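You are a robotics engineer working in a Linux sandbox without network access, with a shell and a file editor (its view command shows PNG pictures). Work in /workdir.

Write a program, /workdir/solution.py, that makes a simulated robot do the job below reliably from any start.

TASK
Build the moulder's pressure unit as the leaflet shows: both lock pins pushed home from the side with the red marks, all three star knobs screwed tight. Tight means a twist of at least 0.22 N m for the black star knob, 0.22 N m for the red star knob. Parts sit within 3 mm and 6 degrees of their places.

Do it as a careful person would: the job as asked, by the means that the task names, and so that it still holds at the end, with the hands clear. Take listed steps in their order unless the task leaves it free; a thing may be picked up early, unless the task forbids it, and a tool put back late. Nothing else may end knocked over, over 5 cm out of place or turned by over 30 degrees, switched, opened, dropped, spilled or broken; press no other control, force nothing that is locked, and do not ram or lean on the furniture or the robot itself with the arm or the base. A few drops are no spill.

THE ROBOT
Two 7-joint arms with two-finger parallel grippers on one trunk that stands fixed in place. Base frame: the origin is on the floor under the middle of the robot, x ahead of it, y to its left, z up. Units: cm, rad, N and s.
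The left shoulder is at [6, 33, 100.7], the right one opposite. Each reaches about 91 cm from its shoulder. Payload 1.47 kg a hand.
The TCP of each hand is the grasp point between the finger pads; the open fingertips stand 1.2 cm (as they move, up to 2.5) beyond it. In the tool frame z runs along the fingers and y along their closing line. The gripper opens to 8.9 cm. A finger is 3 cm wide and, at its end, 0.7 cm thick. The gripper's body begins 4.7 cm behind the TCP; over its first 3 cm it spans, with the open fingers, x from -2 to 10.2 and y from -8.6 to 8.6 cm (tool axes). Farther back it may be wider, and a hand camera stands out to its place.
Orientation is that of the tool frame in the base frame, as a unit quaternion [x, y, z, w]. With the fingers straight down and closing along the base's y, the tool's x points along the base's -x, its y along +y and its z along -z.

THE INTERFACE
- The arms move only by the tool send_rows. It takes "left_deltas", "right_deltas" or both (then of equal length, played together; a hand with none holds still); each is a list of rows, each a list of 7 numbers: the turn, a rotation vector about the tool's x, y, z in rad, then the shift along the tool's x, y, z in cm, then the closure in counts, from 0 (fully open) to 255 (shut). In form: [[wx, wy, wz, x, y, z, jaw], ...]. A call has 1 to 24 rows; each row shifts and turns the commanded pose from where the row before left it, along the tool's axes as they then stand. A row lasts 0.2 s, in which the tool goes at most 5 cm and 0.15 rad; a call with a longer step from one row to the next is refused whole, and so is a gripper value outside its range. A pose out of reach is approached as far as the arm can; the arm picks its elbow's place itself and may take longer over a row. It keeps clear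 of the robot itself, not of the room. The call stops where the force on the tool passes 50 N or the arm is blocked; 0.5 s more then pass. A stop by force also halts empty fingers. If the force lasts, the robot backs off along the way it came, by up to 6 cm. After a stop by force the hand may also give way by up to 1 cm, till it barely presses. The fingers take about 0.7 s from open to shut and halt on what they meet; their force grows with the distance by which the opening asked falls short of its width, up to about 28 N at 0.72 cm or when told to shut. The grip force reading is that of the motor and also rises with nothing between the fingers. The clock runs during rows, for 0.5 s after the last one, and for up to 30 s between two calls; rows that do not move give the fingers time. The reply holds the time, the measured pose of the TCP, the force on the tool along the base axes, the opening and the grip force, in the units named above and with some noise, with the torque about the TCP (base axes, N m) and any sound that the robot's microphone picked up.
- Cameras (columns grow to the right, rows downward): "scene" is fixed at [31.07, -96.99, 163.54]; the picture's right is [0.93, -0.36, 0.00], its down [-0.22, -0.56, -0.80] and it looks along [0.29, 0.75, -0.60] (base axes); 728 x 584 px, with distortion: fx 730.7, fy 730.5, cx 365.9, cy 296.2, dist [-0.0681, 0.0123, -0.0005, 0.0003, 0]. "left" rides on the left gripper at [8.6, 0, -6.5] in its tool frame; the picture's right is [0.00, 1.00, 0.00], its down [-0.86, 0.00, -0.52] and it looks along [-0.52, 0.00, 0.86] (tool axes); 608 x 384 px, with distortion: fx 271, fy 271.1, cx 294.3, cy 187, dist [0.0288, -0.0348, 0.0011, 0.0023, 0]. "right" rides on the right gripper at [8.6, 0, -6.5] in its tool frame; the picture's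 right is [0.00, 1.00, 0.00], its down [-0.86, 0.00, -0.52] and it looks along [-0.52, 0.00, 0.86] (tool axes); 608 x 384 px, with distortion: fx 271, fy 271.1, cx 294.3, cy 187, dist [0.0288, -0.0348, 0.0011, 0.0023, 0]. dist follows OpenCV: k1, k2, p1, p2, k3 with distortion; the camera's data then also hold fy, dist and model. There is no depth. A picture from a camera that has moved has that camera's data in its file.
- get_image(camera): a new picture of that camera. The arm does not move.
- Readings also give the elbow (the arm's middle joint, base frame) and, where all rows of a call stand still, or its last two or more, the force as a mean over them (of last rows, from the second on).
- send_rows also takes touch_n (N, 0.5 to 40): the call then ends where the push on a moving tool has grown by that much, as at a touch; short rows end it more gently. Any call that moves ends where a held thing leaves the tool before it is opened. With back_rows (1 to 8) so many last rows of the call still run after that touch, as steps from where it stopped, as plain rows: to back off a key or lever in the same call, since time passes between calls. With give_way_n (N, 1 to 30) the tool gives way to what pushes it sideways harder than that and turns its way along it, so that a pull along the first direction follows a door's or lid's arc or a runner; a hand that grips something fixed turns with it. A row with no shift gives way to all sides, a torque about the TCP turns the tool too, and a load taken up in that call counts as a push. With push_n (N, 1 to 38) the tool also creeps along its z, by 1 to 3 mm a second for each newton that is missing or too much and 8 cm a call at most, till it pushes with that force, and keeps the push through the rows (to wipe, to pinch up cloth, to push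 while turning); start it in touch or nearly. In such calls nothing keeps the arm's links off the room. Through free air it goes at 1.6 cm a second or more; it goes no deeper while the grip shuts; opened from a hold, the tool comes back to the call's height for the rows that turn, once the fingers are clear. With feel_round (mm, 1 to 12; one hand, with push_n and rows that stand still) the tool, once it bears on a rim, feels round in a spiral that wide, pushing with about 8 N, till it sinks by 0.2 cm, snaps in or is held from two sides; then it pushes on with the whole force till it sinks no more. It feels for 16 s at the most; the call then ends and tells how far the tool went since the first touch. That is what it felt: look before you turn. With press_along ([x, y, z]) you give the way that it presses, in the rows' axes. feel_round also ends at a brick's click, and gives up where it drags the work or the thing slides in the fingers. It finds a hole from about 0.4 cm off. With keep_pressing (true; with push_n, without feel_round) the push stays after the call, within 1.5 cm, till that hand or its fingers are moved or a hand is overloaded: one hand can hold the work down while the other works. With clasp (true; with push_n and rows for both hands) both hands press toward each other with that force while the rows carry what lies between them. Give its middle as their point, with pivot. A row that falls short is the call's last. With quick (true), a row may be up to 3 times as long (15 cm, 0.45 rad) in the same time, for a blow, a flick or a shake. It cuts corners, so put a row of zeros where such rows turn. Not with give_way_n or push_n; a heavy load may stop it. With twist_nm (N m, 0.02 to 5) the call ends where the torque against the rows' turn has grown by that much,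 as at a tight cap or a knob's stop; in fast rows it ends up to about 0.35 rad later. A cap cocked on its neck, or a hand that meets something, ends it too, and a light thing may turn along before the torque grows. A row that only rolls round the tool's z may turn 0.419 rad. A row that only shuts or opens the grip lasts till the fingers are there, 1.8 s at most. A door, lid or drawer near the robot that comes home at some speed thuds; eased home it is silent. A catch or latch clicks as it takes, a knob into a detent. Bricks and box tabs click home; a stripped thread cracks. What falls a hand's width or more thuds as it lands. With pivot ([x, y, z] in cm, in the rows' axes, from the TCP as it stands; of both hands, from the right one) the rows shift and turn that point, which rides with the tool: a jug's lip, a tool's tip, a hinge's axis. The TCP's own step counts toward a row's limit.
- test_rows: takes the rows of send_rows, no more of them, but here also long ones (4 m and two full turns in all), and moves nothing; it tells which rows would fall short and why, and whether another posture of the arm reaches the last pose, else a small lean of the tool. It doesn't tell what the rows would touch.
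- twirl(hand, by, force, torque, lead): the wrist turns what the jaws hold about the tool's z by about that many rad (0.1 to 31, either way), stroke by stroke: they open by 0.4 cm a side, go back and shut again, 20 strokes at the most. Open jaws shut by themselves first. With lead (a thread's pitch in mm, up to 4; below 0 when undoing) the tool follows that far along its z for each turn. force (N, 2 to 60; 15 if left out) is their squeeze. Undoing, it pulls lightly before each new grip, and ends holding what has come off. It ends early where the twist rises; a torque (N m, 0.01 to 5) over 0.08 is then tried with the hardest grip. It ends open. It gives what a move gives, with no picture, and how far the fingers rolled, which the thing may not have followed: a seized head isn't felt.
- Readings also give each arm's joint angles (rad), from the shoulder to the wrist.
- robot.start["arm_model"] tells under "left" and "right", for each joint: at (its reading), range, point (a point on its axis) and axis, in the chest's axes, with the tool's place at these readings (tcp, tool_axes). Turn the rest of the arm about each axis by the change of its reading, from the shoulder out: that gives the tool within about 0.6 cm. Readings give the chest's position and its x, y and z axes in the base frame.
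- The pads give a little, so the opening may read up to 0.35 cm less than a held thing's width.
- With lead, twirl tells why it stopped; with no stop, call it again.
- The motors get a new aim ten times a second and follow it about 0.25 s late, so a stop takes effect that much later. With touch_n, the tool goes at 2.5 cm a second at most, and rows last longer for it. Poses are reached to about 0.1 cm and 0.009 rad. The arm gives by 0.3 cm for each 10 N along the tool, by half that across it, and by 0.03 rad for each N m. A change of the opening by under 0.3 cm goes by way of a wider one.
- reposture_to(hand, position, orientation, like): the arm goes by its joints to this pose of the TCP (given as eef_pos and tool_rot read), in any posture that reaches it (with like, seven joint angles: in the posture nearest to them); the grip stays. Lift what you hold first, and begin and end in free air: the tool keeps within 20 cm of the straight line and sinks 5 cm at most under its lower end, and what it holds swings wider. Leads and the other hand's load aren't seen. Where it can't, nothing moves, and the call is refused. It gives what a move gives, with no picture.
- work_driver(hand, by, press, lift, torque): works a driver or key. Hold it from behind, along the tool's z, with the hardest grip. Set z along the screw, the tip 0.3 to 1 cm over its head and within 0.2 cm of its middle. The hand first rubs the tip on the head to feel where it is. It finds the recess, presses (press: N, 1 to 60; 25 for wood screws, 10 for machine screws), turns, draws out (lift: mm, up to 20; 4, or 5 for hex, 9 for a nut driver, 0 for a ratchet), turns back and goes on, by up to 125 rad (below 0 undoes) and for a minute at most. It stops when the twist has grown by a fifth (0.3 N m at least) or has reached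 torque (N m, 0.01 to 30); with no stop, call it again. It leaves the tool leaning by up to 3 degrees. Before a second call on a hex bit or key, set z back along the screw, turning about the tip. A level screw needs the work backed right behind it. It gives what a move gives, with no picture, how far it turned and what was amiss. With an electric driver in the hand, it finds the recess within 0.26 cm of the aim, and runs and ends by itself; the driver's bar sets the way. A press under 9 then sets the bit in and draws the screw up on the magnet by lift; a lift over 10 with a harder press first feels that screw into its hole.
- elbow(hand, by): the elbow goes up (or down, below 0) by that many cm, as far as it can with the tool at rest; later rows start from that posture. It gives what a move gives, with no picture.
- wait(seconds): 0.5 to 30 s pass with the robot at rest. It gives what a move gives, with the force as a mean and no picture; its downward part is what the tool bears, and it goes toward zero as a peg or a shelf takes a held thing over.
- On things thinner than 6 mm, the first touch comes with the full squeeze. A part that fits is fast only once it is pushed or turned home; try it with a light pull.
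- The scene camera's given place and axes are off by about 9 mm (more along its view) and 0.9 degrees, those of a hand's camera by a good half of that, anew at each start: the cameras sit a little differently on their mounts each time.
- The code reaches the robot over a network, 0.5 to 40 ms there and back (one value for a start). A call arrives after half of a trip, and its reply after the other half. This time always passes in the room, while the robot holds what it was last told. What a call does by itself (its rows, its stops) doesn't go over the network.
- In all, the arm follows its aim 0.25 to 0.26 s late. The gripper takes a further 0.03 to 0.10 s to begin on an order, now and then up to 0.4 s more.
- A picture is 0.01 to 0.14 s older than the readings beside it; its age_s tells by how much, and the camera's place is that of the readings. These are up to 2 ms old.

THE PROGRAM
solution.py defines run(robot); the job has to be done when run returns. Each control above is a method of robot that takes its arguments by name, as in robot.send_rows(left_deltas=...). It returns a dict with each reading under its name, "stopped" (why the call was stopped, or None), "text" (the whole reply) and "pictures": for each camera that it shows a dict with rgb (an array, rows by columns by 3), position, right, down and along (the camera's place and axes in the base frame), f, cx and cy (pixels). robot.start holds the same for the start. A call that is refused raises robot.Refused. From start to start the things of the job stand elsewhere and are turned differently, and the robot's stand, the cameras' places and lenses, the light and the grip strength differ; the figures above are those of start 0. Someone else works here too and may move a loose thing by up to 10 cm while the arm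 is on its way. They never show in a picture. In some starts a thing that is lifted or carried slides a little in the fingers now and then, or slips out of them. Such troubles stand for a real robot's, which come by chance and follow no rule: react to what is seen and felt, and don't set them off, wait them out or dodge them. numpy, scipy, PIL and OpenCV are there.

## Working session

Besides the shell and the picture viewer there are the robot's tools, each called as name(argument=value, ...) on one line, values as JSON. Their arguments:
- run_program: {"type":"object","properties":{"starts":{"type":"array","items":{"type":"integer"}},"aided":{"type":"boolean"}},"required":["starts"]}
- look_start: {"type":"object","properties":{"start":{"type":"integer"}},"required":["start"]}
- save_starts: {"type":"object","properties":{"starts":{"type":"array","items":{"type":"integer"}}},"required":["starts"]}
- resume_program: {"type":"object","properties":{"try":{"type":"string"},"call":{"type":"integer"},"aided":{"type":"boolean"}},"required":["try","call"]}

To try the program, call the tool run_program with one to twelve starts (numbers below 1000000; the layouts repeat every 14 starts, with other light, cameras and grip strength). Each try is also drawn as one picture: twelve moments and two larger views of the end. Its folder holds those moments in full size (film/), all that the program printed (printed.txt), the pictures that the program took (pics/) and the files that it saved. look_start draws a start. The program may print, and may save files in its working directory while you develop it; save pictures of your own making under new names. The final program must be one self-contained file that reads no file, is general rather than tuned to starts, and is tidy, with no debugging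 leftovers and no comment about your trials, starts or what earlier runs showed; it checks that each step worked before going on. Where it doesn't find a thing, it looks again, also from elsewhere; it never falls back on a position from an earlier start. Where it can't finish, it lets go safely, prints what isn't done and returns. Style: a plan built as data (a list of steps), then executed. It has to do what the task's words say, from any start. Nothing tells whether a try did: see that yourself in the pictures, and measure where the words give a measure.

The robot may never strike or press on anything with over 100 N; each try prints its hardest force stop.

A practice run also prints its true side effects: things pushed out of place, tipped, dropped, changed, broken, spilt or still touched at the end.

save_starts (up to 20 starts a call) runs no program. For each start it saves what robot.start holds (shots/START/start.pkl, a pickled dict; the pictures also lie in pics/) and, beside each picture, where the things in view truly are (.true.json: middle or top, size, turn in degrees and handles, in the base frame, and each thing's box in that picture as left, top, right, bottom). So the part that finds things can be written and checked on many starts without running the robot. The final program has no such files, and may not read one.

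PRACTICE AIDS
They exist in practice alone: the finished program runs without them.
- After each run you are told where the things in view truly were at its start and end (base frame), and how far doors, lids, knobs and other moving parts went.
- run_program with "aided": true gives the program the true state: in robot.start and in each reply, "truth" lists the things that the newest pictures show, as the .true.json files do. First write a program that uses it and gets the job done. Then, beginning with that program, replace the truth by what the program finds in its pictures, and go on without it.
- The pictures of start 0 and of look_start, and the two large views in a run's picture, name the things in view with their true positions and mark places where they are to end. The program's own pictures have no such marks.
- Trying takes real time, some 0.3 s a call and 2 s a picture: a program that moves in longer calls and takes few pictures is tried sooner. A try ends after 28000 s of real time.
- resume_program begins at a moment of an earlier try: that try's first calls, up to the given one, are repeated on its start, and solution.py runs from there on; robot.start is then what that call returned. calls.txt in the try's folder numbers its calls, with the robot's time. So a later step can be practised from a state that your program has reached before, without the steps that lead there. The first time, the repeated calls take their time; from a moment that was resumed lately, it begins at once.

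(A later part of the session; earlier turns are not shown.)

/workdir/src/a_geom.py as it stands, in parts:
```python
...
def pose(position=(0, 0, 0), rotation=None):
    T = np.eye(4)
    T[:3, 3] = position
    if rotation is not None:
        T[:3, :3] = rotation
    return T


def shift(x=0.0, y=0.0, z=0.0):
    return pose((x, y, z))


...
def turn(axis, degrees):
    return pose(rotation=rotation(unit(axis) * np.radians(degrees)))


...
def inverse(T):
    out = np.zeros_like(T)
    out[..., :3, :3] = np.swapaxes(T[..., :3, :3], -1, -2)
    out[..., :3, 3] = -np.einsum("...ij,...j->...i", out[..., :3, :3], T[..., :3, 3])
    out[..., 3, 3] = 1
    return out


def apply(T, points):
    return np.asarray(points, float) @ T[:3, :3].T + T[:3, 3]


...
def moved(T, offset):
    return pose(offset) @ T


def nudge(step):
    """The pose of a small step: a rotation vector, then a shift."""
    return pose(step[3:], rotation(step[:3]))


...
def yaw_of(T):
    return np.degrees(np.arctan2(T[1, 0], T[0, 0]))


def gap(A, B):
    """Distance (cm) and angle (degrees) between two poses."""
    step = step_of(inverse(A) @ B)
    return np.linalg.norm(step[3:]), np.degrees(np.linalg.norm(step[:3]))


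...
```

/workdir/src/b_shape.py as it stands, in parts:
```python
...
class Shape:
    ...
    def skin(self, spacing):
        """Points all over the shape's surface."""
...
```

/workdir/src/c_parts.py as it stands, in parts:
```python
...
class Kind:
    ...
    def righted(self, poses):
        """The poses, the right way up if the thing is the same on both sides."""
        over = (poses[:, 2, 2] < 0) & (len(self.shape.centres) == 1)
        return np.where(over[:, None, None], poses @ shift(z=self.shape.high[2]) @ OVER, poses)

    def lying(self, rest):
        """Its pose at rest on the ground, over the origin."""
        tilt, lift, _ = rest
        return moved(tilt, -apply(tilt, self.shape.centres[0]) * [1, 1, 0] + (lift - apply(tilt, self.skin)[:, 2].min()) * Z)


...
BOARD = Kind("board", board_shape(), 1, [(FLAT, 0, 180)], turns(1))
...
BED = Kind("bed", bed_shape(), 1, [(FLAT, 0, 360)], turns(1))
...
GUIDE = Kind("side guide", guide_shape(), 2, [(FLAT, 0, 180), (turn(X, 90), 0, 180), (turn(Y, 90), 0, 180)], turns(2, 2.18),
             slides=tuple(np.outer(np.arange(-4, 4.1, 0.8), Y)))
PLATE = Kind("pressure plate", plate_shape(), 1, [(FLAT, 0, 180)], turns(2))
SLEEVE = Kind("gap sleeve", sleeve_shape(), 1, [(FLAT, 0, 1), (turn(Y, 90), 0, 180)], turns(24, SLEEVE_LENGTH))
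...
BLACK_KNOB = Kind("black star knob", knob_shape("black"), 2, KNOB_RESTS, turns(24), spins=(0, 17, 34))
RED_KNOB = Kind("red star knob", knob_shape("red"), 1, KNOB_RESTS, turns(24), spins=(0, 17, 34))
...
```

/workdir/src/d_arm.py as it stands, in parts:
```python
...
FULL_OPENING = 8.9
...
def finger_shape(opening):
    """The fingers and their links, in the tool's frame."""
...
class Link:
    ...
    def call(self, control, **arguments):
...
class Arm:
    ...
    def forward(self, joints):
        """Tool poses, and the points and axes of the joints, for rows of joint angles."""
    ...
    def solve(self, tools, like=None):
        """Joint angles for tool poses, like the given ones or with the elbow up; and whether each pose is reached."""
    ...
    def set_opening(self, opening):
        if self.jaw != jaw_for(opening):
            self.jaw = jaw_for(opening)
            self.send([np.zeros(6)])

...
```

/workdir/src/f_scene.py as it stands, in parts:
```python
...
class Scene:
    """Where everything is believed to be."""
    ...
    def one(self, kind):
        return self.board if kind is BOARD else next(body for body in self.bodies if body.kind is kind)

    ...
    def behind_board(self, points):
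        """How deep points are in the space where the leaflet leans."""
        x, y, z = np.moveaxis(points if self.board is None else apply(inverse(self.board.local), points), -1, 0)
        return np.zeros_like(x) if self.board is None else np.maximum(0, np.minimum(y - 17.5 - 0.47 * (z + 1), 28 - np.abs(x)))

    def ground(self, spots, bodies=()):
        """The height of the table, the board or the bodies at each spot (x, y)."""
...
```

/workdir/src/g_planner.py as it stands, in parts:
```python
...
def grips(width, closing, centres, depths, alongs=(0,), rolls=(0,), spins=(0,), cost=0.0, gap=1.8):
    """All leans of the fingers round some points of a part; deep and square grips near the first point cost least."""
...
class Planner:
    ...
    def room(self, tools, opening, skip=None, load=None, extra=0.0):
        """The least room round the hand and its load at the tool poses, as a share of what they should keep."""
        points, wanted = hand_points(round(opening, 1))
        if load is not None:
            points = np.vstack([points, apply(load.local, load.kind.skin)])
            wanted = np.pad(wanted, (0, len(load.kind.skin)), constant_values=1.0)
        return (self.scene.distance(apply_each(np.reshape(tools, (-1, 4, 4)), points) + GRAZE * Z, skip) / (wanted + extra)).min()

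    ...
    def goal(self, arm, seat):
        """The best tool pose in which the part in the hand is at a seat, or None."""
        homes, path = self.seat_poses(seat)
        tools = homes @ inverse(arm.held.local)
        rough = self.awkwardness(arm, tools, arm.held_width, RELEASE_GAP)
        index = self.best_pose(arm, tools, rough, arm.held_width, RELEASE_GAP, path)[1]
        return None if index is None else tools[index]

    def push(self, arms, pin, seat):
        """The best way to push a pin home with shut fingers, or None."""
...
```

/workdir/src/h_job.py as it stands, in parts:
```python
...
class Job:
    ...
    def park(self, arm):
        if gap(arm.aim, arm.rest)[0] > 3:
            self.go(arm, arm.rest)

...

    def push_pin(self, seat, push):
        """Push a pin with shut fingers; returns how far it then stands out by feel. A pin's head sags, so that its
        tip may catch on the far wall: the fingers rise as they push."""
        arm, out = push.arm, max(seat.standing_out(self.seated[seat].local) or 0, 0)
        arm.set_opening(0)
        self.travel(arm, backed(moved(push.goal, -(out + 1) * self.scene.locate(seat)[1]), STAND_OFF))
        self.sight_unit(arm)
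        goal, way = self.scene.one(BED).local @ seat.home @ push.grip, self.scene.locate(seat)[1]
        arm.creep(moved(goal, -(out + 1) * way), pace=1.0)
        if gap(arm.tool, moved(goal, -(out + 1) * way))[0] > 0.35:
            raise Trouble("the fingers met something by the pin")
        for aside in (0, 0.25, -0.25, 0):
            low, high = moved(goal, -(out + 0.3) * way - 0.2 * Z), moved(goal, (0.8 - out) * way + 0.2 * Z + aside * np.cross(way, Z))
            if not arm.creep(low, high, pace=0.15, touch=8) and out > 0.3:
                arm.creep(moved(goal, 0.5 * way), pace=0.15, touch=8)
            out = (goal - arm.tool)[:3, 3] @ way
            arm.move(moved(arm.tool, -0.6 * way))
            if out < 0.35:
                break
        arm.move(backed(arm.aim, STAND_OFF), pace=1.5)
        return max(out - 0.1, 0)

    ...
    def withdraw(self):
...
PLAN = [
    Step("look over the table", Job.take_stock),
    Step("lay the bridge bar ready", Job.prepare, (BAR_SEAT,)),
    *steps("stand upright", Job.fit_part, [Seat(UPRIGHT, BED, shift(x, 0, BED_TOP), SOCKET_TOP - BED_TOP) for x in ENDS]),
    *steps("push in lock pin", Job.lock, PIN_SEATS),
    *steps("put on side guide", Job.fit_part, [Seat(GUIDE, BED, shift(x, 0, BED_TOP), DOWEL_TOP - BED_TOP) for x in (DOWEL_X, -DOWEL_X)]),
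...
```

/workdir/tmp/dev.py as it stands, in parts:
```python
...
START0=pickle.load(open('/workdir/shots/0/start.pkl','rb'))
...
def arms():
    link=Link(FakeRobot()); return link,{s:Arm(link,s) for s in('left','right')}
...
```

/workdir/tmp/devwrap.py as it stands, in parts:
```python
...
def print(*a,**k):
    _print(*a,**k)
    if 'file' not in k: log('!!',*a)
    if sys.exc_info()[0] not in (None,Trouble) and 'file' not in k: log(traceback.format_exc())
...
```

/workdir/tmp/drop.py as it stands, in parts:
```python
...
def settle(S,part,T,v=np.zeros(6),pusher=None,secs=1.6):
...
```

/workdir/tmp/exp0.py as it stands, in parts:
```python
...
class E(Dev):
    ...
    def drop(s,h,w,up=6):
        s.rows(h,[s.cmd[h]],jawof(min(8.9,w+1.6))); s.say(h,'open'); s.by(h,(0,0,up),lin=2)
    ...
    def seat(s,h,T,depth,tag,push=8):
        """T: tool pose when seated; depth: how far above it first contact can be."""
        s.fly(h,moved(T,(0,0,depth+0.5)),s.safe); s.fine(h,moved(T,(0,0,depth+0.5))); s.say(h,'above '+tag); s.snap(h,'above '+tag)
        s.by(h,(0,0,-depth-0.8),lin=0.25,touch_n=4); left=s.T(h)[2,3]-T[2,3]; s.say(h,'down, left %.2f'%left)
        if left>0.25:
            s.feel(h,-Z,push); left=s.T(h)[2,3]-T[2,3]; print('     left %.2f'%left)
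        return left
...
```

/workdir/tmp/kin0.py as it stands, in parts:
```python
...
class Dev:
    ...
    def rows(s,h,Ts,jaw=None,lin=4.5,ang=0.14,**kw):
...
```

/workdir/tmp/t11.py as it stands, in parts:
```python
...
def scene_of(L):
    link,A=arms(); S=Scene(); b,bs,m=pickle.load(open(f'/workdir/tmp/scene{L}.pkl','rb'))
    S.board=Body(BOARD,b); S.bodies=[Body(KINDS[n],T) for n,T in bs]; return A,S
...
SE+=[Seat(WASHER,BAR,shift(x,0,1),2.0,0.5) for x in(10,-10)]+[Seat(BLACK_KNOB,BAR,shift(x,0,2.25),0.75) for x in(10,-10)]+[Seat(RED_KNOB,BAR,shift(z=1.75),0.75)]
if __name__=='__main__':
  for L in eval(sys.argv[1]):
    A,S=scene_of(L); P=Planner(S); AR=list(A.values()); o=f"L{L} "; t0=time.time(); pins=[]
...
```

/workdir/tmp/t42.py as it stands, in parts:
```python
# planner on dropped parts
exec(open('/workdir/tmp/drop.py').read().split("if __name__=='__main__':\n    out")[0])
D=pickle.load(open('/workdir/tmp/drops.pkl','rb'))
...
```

```bash
cd /workdir && export OMP_NUM_THREADS=1 OPENBLAS_NUM_THREADS=1 && sed -n 1,14p tmp/t11.py && cat > tmp/dry.py <<'EOF'
# kinematic dry run of the whole job: ideal robot, ideal sight
exec(open('/workdir/tmp/drop.py').read().split("if __name__=='__main__':\n    out")[0])
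class Dry:
    start=START0
    class Refused(Exception): pass
    def __init__(s): s.T={}; s.q={}; s.t=0; s.trail=[]; s.grab=0; s.worst=(9,None); s.notes=[]
    def bind(s,job):
        s.job=job; s.A={a.side:a for a in job.arms}
        for a in job.arms: s.T[a.side]=a.tool; s.q[a.side]=a.joints
    def reply(s,side,**k):
        T=s.T[side]; return {f'{side}_eef_pos':T[:3,3],f'{side}_tool_rot':Rotation.from_matrix(T[:3,:3]).as_quat(),f'{side}_joint angles':s.q[side],'stopped':None,**k}
    def passed(s,arm,Ts,secs,what):
        for a,b in zip(Ts,Ts[1:]):
            dt=secs/(len(Ts)-1); s.t+=dt
            if arm.held: s.trail.append((s.step,arm.held.kind.name,what,s.t,dt,b@arm.held.local,(b-a)[:3,3]/dt))
        if what=='swing':
            r=s.job.planner.room(np.array(Ts),arm.opening,load=arm.held)
            if r<s.worst[0]: s.worst=(round(float(r),2),s.step)
    def send_rows(s,left_deltas=None,right_deltas=None,touch_n=None,**k):
        side='left' if left_deltas else 'right'; rows=left_deltas or right_deltas; arm=s.A[side]; Ts=[s.T[side]]
        for r in rows: Ts.append(Ts[-1]@nudge(np.array(r[:6])))
        for T in Ts[1::3]+Ts[-1:]: q,ok=arm.solve(T,s.q[side]); s.q[side]=q[0]
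        if not ok[0] and gap(arm.forward(q)[0][0],Ts[-1])[0]>.3: s.notes.append(f'short{s.step}:{gap(arm.forward(q)[0][0],Ts[-1])[0]:.1f}')
        s.passed(arm,Ts,.5+max(.2*len(rows),gap(Ts[0],Ts[-1])[0]/2.5 if touch_n else 0),'rows'); s.T[side]=Ts[-1]
        o=float(np.interp(-rows[-1][6],[-255,-240,-220,-180,-120,-60,0],[0,.57,1.18,2.61,4.67,6.78,8.9]))
        return s.reply(side,**{f'{side}_opening':max(o,s.grab) if rows[-1][6]==255 else o})
    def reposture_to(s,hand,position,orientation,like):
        arm=s.A[hand]; T=pose(position,Rotation.from_quat(orientation).as_matrix()); q=arm.solve(T,np.array(like))[0][0]
        s.passed(arm,list(arm.forward(np.linspace(s.q[hand],q,6 if arm.held else 20))[0]),.8+np.abs(q-s.q[hand]).max(),'swing'); s.T[hand]=T; s.q[hand]=q
        return s.reply(hand)
    def wait(s,seconds):
        for a in s.job.arms:
            if a.held: s.passed(a,[a.tool,a.tool],seconds,'wait')
        return {'stopped':None}
class NoView:
    def against(s,o): return s
def _look(a): a.link.call('wait',seconds=.8); return NoView()
Arm.look=_look
Scene.track_unit=Scene.track_held=Scene.track_placed=lambda *a,**k:1.0
Job.refind=lambda *a:None
Job.tighten=lambda *a:True
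Job.run_down=lambda *a:None
def _wrap(name,f):
    g=getattr(Job,name); setattr(Job,name,lambda j,*a,**k:f(g,j,*a,**k))
def _pick(g,j,c):
    R=j.arms[0].link.robot; R.grab=c.grips.width; R.notes+=[f'{R.step}:{c.arm.side[0]}{c.cost:.1f}']*int(c.cost>6)
    try: return g(j,c)
    finally: R.grab=0
_wrap('pick',_pick)
def _push(g,j,seat,push): g(j,seat,push); return 0.0
_wrap('push_pin',_push)
def _slide(g,j,c):
    R=j.arms[0].link.robot; part=c.part; T0=part.local; g(j,c); j.last_seen.clear(); j.scene.bodies.append(part); R.notes.append(f'slide{R.step}')
    if c.grips.width<.2: part.local=T0; T=settle(j.scene,part,T0,pusher=(finger_shape(0),[T0@c.grip,c.goal]),secs=.7)
    else: T=settle(j.scene,part,moved(c.goal@inverse(c.grip),.2*Z),secs=.7)
    part.local=part.kind.righted(T[None])[0]
_wrap('drag',_slide); _wrap('shove',_slide)
def _deliver(g,j,arm,seat,goal):
    if seat.host is BOARD: R=j.arms[0].link.robot; R.notes.append(f'via{R.step}')
    return g(j,arm,seat,goal)
_wrap('deliver',_deliver)
def dry(S,each=None):
    R=Dry(); j=Job(R); R.bind(j); j.scene=j.planner.scene=S; R.step=0
    for a in j.arms: a.set_opening(FULL_OPENING); j.park(a)
    for n,st in enumerate(PLAN[1:],1):
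        R.step=n
        if each: each(n,S)
        try:
            if st.action.__name__=='lock' and n>15 and not j.planner.push(j.arms,j.seated[st.arguments[0]],st.arguments[0]): R.notes.append(f'nopush{n}')
            st.action(j,*st.arguments)
        except Trouble as t: R.notes.append(f'FAIL {st.name}: {t}'); break
    else: j.withdraw()
    return R
def made_up(seed):
    Q=np.random.default_rng(seed); A,S=scene_of(int(Q.integers(14))); y0=S.board.local[1,3]; bed=S.one(BED)
    loose=[b for b in S.bodies if b.kind in (PLATE,GUIDE,SLEEVE,BLACK_KNOB,RED_KNOB)]; S.bodies=[b for b in S.bodies if b not in loose and b is not bed]
    def free(b,m):
        p=apply(b.local,b.kind.skin); p=p[::max(1,len(p)//400)]
        things=[apply(o.local,o.kind.skin) for o in S.bodies]+[apply(S.board.local,BOARD.skin[BOARD.skin[:,2]>0.1])]
        return KDTree(np.vstack(things)[:,:2]).query(p[:,:2])[0].min()>m and p[:,0].min()>50 and S.behind_board(p+3*X).max()==0
    while True:
        bed.local=shift(Q.uniform(58,71),y0+Q.uniform(-5,5),75)@turn(Z,Q.uniform(0,360))
        if free(bed,.8) and apply(bed.local,BED.skin)[:,0].min()>50.5: break
    S.bodies.append(bed)
    for b in loose:
        k=b.kind; left=k in (PLATE,GUIDE)
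        while True:
            xy=(Q.uniform(53,80),y0+Q.uniform(15,50)) if left else (Q.uniform(51,80) if Q.random()<.8 else Q.uniform(80,92),y0+(Q.uniform(-48,-15) if Q.random()<.85 else Q.uniform(-15,12)))
            rest=k.rests[0] if left or Q.random()<.8 else k.rests[Q.integers(len(k.rests))]
            b.local=shift(*xy,75.05)@turn(Z,Q.uniform(0,360))@k.lying(rest)
            if not free(b,1.5): continue
            if not left and S.ground(np.array([xy]))[0]<75: b.local=moved(b.local,-Z)
            b.local=k.righted(settle(S,b,b.local,secs=.8)[None])[0]
            if b.local[2,3]>73 and free(b,1): break
        S.bodies.append(b)
    return S
if __name__=='__main__':
    for key in eval(sys.argv[1]):
        t0=time.time(); S=scene_of(key)[1] if key<14 else made_up(key); B=S.one(BED).local; R=dry(S)
        print(key,f'bed({B[0,3]:.0f},{B[1,3]:.0f},{yaw_of(B):.0f})',R.worst,' '.join(R.notes),'%.0fs'%(time.time()-t0),flush=True)
EOF
(timeout 550 python tmp/dry.py '[0,5,*range(100,112)]' > tmp/o1 2>&1 & timeout 550 python tmp/dry.py '[3,7,*range(112,124)]' > tmp/o2 2>&1; wait; cat tmp/o1 tmp/o2 | cut -c1-200)
```

```text
exec(open('/workdir/tmp/dev.py').read())
KINDS={k.name:k for k in (*PARTS,BED)}
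def scene_of(L):
    link,A=arms(); S=Scene(); b,bs,m=pickle.load(open(f'/workdir/tmp/scene{L}.pkl','rb'))
    S.board=Body(BOARD,b); S.bodies=[Body(KINDS[n],T) for n,T in bs]; return A,S
def desc(T,arm): return "(%.0f,%.0f h%.0f)"%(*np.degrees(np.arcsin(T[2,:2])),(yaw_of(T@turn(Z,90))+90-arm.bearing(T[:3,3])+180)%360-180)
def cdesc(c): 
    x=''
    if c.part.kind is BAR:
        g=np.argmin([min(np.abs(a@p-c.grip).max() for a in BAR.alike) for p in c.grips.poses]); x=str(list(itertools.product((0,-2,2,-4,4),range(-21,22,3),range(-50,51,10),(1.4,1.0,0.8,0.6,0.45)))[g])
    return f"{c.arm.side[0]}{c.cost:.1f}{desc(c.part.pose_in()@c.grip,c.arm)}{desc(c.goal,c.arm)}{x}"
SE=[Seat(UPRIGHT,BED,shift(x,0,BED_TOP),2.7) for x in(10,-10)]+[Seat(PIN,BED,shift(x,-SOCKET_FACE-PIN_HEAD,PIN_HEIGHT)@turn(X,-90),4.17,1.7,Y) for x in(10,-10)]
SE+=[Seat(GUIDE,BED,shift(x,0,BED_TOP),1.5) for x in(DOWEL_X,-DOWEL_X)]+[Seat(PLATE,BED,shift(z=PLATE_HEIGHT),0.6),Seat(SLEEVE,PLATE,shift(z=BOSS_TOP),4.85),Seat(BAR,BED,shift(z=8.8),3.0)]
SE+=[Seat(WASHER,BAR,shift(x,0,1),2.0,0.5) for x in(10,-10)]+[Seat(BLACK_KNOB,BAR,shift(x,0,2.25),0.75) for x in(10,-10)]+[Seat(RED_KNOB,BAR,shift(z=1.75),0.75)]
0 bed(66,7,83) (4.23, 2) FAIL stand upright 1: the upright slipped from the fingers 1s
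5 bed(66,14,7) (4.23, 2) FAIL stand upright 1: the upright slipped from the fingers 0s
100 bed(66,16,-167) (3.41, 2) slide1 FAIL stand upright 1: the upright slipped from the fingers 1s
101 bed(63,14,81) (4.05, 2) FAIL stand upright 1: the upright slipped from the fingers 0s
102 bed(66,18,107) (4.22, 2) FAIL stand upright 1: the upright slipped from the fingers 0s
103 bed(65,8,65) (3.62, 2) FAIL stand upright 1: the upright slipped from the fingers 0s
104 bed(63,12,-95) (3.68, 2) FAIL stand upright 1: the upright slipped from the fingers 0s
105 bed(65,6,103) (3.62, 2) FAIL stand upright 1: the upright slipped from the fingers 0s
106 bed(66,-1,-9) (3.61, 2) FAIL stand upright 1: the upright slipped from the fingers 1s
107 bed(64,5,-95) (3.63, 2) FAIL stand upright 1: the upright slipped from the fingers 1s
108 bed(66,6,126) (4.23, 2) FAIL stand upright 1: the upright slipped from the fingers 0s
109 bed(65,4,-0) (3.62, 2) FAIL stand upright 1: the upright slipped from the fingers 0s
110 bed(65,11,-179) (4.23, 2) FAIL stand upright 1: the upright slipped from the fingers 0s
111 bed(68,11,-73) (3.15, 2) FAIL stand upright 1: the upright slipped from the fingers 0s
3 bed(67,7,-180) (3.5, 2) 1:l10.8 slide1 FAIL stand upright 1: the upright slipped from the fingers 2s
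7 bed(65,3,-89) (3.62, 2) FAIL stand upright 1: the upright slipped from the fingers 0s
112 bed(61,3,-100) (3.62, 2) FAIL stand upright 1: the upright slipped from the fingers 0s
113 bed(64,14,179) (4.23, 2) FAIL stand upright 1: the upright slipped from the fingers 1s
114 bed(65,9,39) (3.62, 2) FAIL stand upright 1: the upright slipped from the fingers 0s
115 bed(66,9,-64) (3.08, 2) FAIL stand upright 1: the upright slipped from the fingers 1s
116 bed(65,6,108) (3.62, 2) FAIL stand upright 1: the upright slipped from the fingers 0s
117 bed(65,3,-109) (3.62, 2) FAIL stand upright 1: the upright slipped from the fingers 1s
118 bed(65,5,-118) (2.88, 2) FAIL stand upright 1: the upright slipped from the fingers 0s
119 bed(60,6,86) (4.12, 2) FAIL stand upright 1: the upright slipped from the fingers 0s
120 bed(66,10,-164) (3.94, 2) FAIL stand upright 1: the upright slipped from the fingers 1s
121 bed(65,3,86) (4.12, 2) FAIL stand upright 1: the upright slipped from the fingers 0s
122 bed(69,10,-82) (3.15, 2) FAIL stand upright 1: the upright slipped from the fingers 1s
123 bed(65,7,-63) (3.17, 2) FAIL stand upright 1: the upright slipped from the fingers 1s
```

```bash
cd /workdir && export OMP_NUM_THREADS=1 OPENBLAS_NUM_THREADS=1 && sed -i 's/max(o,s.grab) if rows\[-1\]\[6\]==255 else o/(arm.held_width if arm.held else s.grab) if rows[-1][6]==255 else o/' tmp/dry.py && (timeout 560 python tmp/dry.py '[0,5,*range(100,122)]' > tmp/o1 2>&1 & timeout 560 python tmp/dry.py '[3,7,*range(122,144)]' > tmp/o2 2>&1; wait; cat tmp/o1 tmp/o2 | cut -c1-200)
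```

```text
0 bed(66,7,83) (2.57, 4)  9s
5 bed(66,14,7) (2.56, 4) slide10 7s
100 bed(66,16,-167) (2.63, 4) slide1 7s
101 bed(63,14,81) (2.56, 4)  7s
102 bed(66,18,107) (2.55, 5) FAIL screw on black star knob 2: there is no way to take the black star knob 5s
103 bed(65,8,65) (2.51, 5) via4 slide4 nopush16 12s
104 bed(63,12,-95) (2.62, 4)  6s
105 bed(65,6,103) (2.63, 6) via4 slide4 nopush17 16s
106 bed(66,-1,-9) (2.69, 9) slide10 10s
107 bed(64,5,-95) (2.63, 5)  7s
108 bed(66,6,126) (1.31, 15) via5 slide5 via14 via15 nopush17 22s
109 bed(65,4,-0) (1.87, 7) via7 slide10 via15 14s
110 bed(65,11,-179) (1.9, 15) slide10 via15 11s
111 bed(68,11,-73) (2.79, 15)  7s
112 bed(61,3,-100) (2.63, 5)  6s
113 bed(64,14,179) (2.28, 14) slide10 6s
114 bed(65,9,39) (2.5, 10) via4 slide4 nopush16 14s
115 bed(66,9,-64) (2.79, 15)  7s
116 bed(65,6,108) (1.31, 4) via4 slide4 nopush17 14s
117 bed(65,3,-109) (2.54, 15) via15 14s
118 bed(65,5,-118) (2.82, 4)  7s
119 bed(60,6,86) (2.51, 5)  7s
120 bed(66,10,-164) (1.62, 14) slide10 via14 14s
121 bed(65,3,86) (2.52, 5) via4 slide4 15s
3 bed(67,7,-180) (2.82, 4) 1:l10.8 slide1 12s
7 bed(65,3,-89) (1.34, 14) 14:r6.1 via14 9s
122 bed(69,10,-82) (2.6, 15) via15 11s
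123 bed(65,7,-63) (2.79, 15)  6s
124 bed(68,14,-91) (1.68, 15) via15 10s
125 bed(64,14,65) (2.5, 14) via14 nopush16 7s
126 bed(64,6,105) (2.82, 9) nopush17 7s
127 bed(64,7,113) (1.39, 4) via4 slide4 nopush17 13s
128 bed(67,6,90) (1.81, 9)  11s
129 bed(63,8,103) (1.34, 14) via4 slide4 15s
130 bed(65,17,0) (2.5, 15) slide10 via15 7s
131 bed(66,16,-43) (1.87, 14)  6s
132 bed(61,13,-76) (2.55, 5)  6s
133 bed(66,1,-64) (2.2, 15) via14 via15 11s
134 bed(65,15,-79) (2.81, 7)  6s
135 bed(71,16,93) (1.39, 5) via5 slide5 slide10 via14 nopush17 14s
136 bed(65,1,48) (2.47, 15) slide1 via4 slide4 nopush16 16s
137 bed(65,11,169) (1.74, 15) via15 10s
138 bed(63,7,72) (2.51, 5) nopush16 7s
139 bed(70,11,-83) (1.58, 9) via14 16s
140 bed(66,11,80) (2.55, 4) via14 8s
141 bed(65,11,138) (2.79, 2) via5 slide5 12s
142 bed(68,14,82) (2.82, 7) via4 slide4 nopush16 14s
143 bed(63,12,113) (1.65, 5) via5 slide5 12s
```

```bash
cd /workdir; cmp solution.py tmp/solution_021.py && echo same; wc -l solution.py src/*; ls runs | tail -15
```

```text
same
  2239 solution.py
   117 src/a_geom.py
   134 src/b_shape.py
   198 src/c_parts.py
   219 src/d_arm.py
   330 src/e_vision.py
   359 src/f_scene.py
   401 src/g_planner.py
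   481 src/h_job.py
  4478 total
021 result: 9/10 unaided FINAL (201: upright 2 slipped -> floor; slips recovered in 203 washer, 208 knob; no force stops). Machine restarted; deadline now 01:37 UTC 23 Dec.
020_start106
020_start107
020_start108
020_start109
020_start110
021_start200
021_start201
021_start203
021_start206
021_start208
021_start209
021_start210
021_start211
021_start212
021_start213
```

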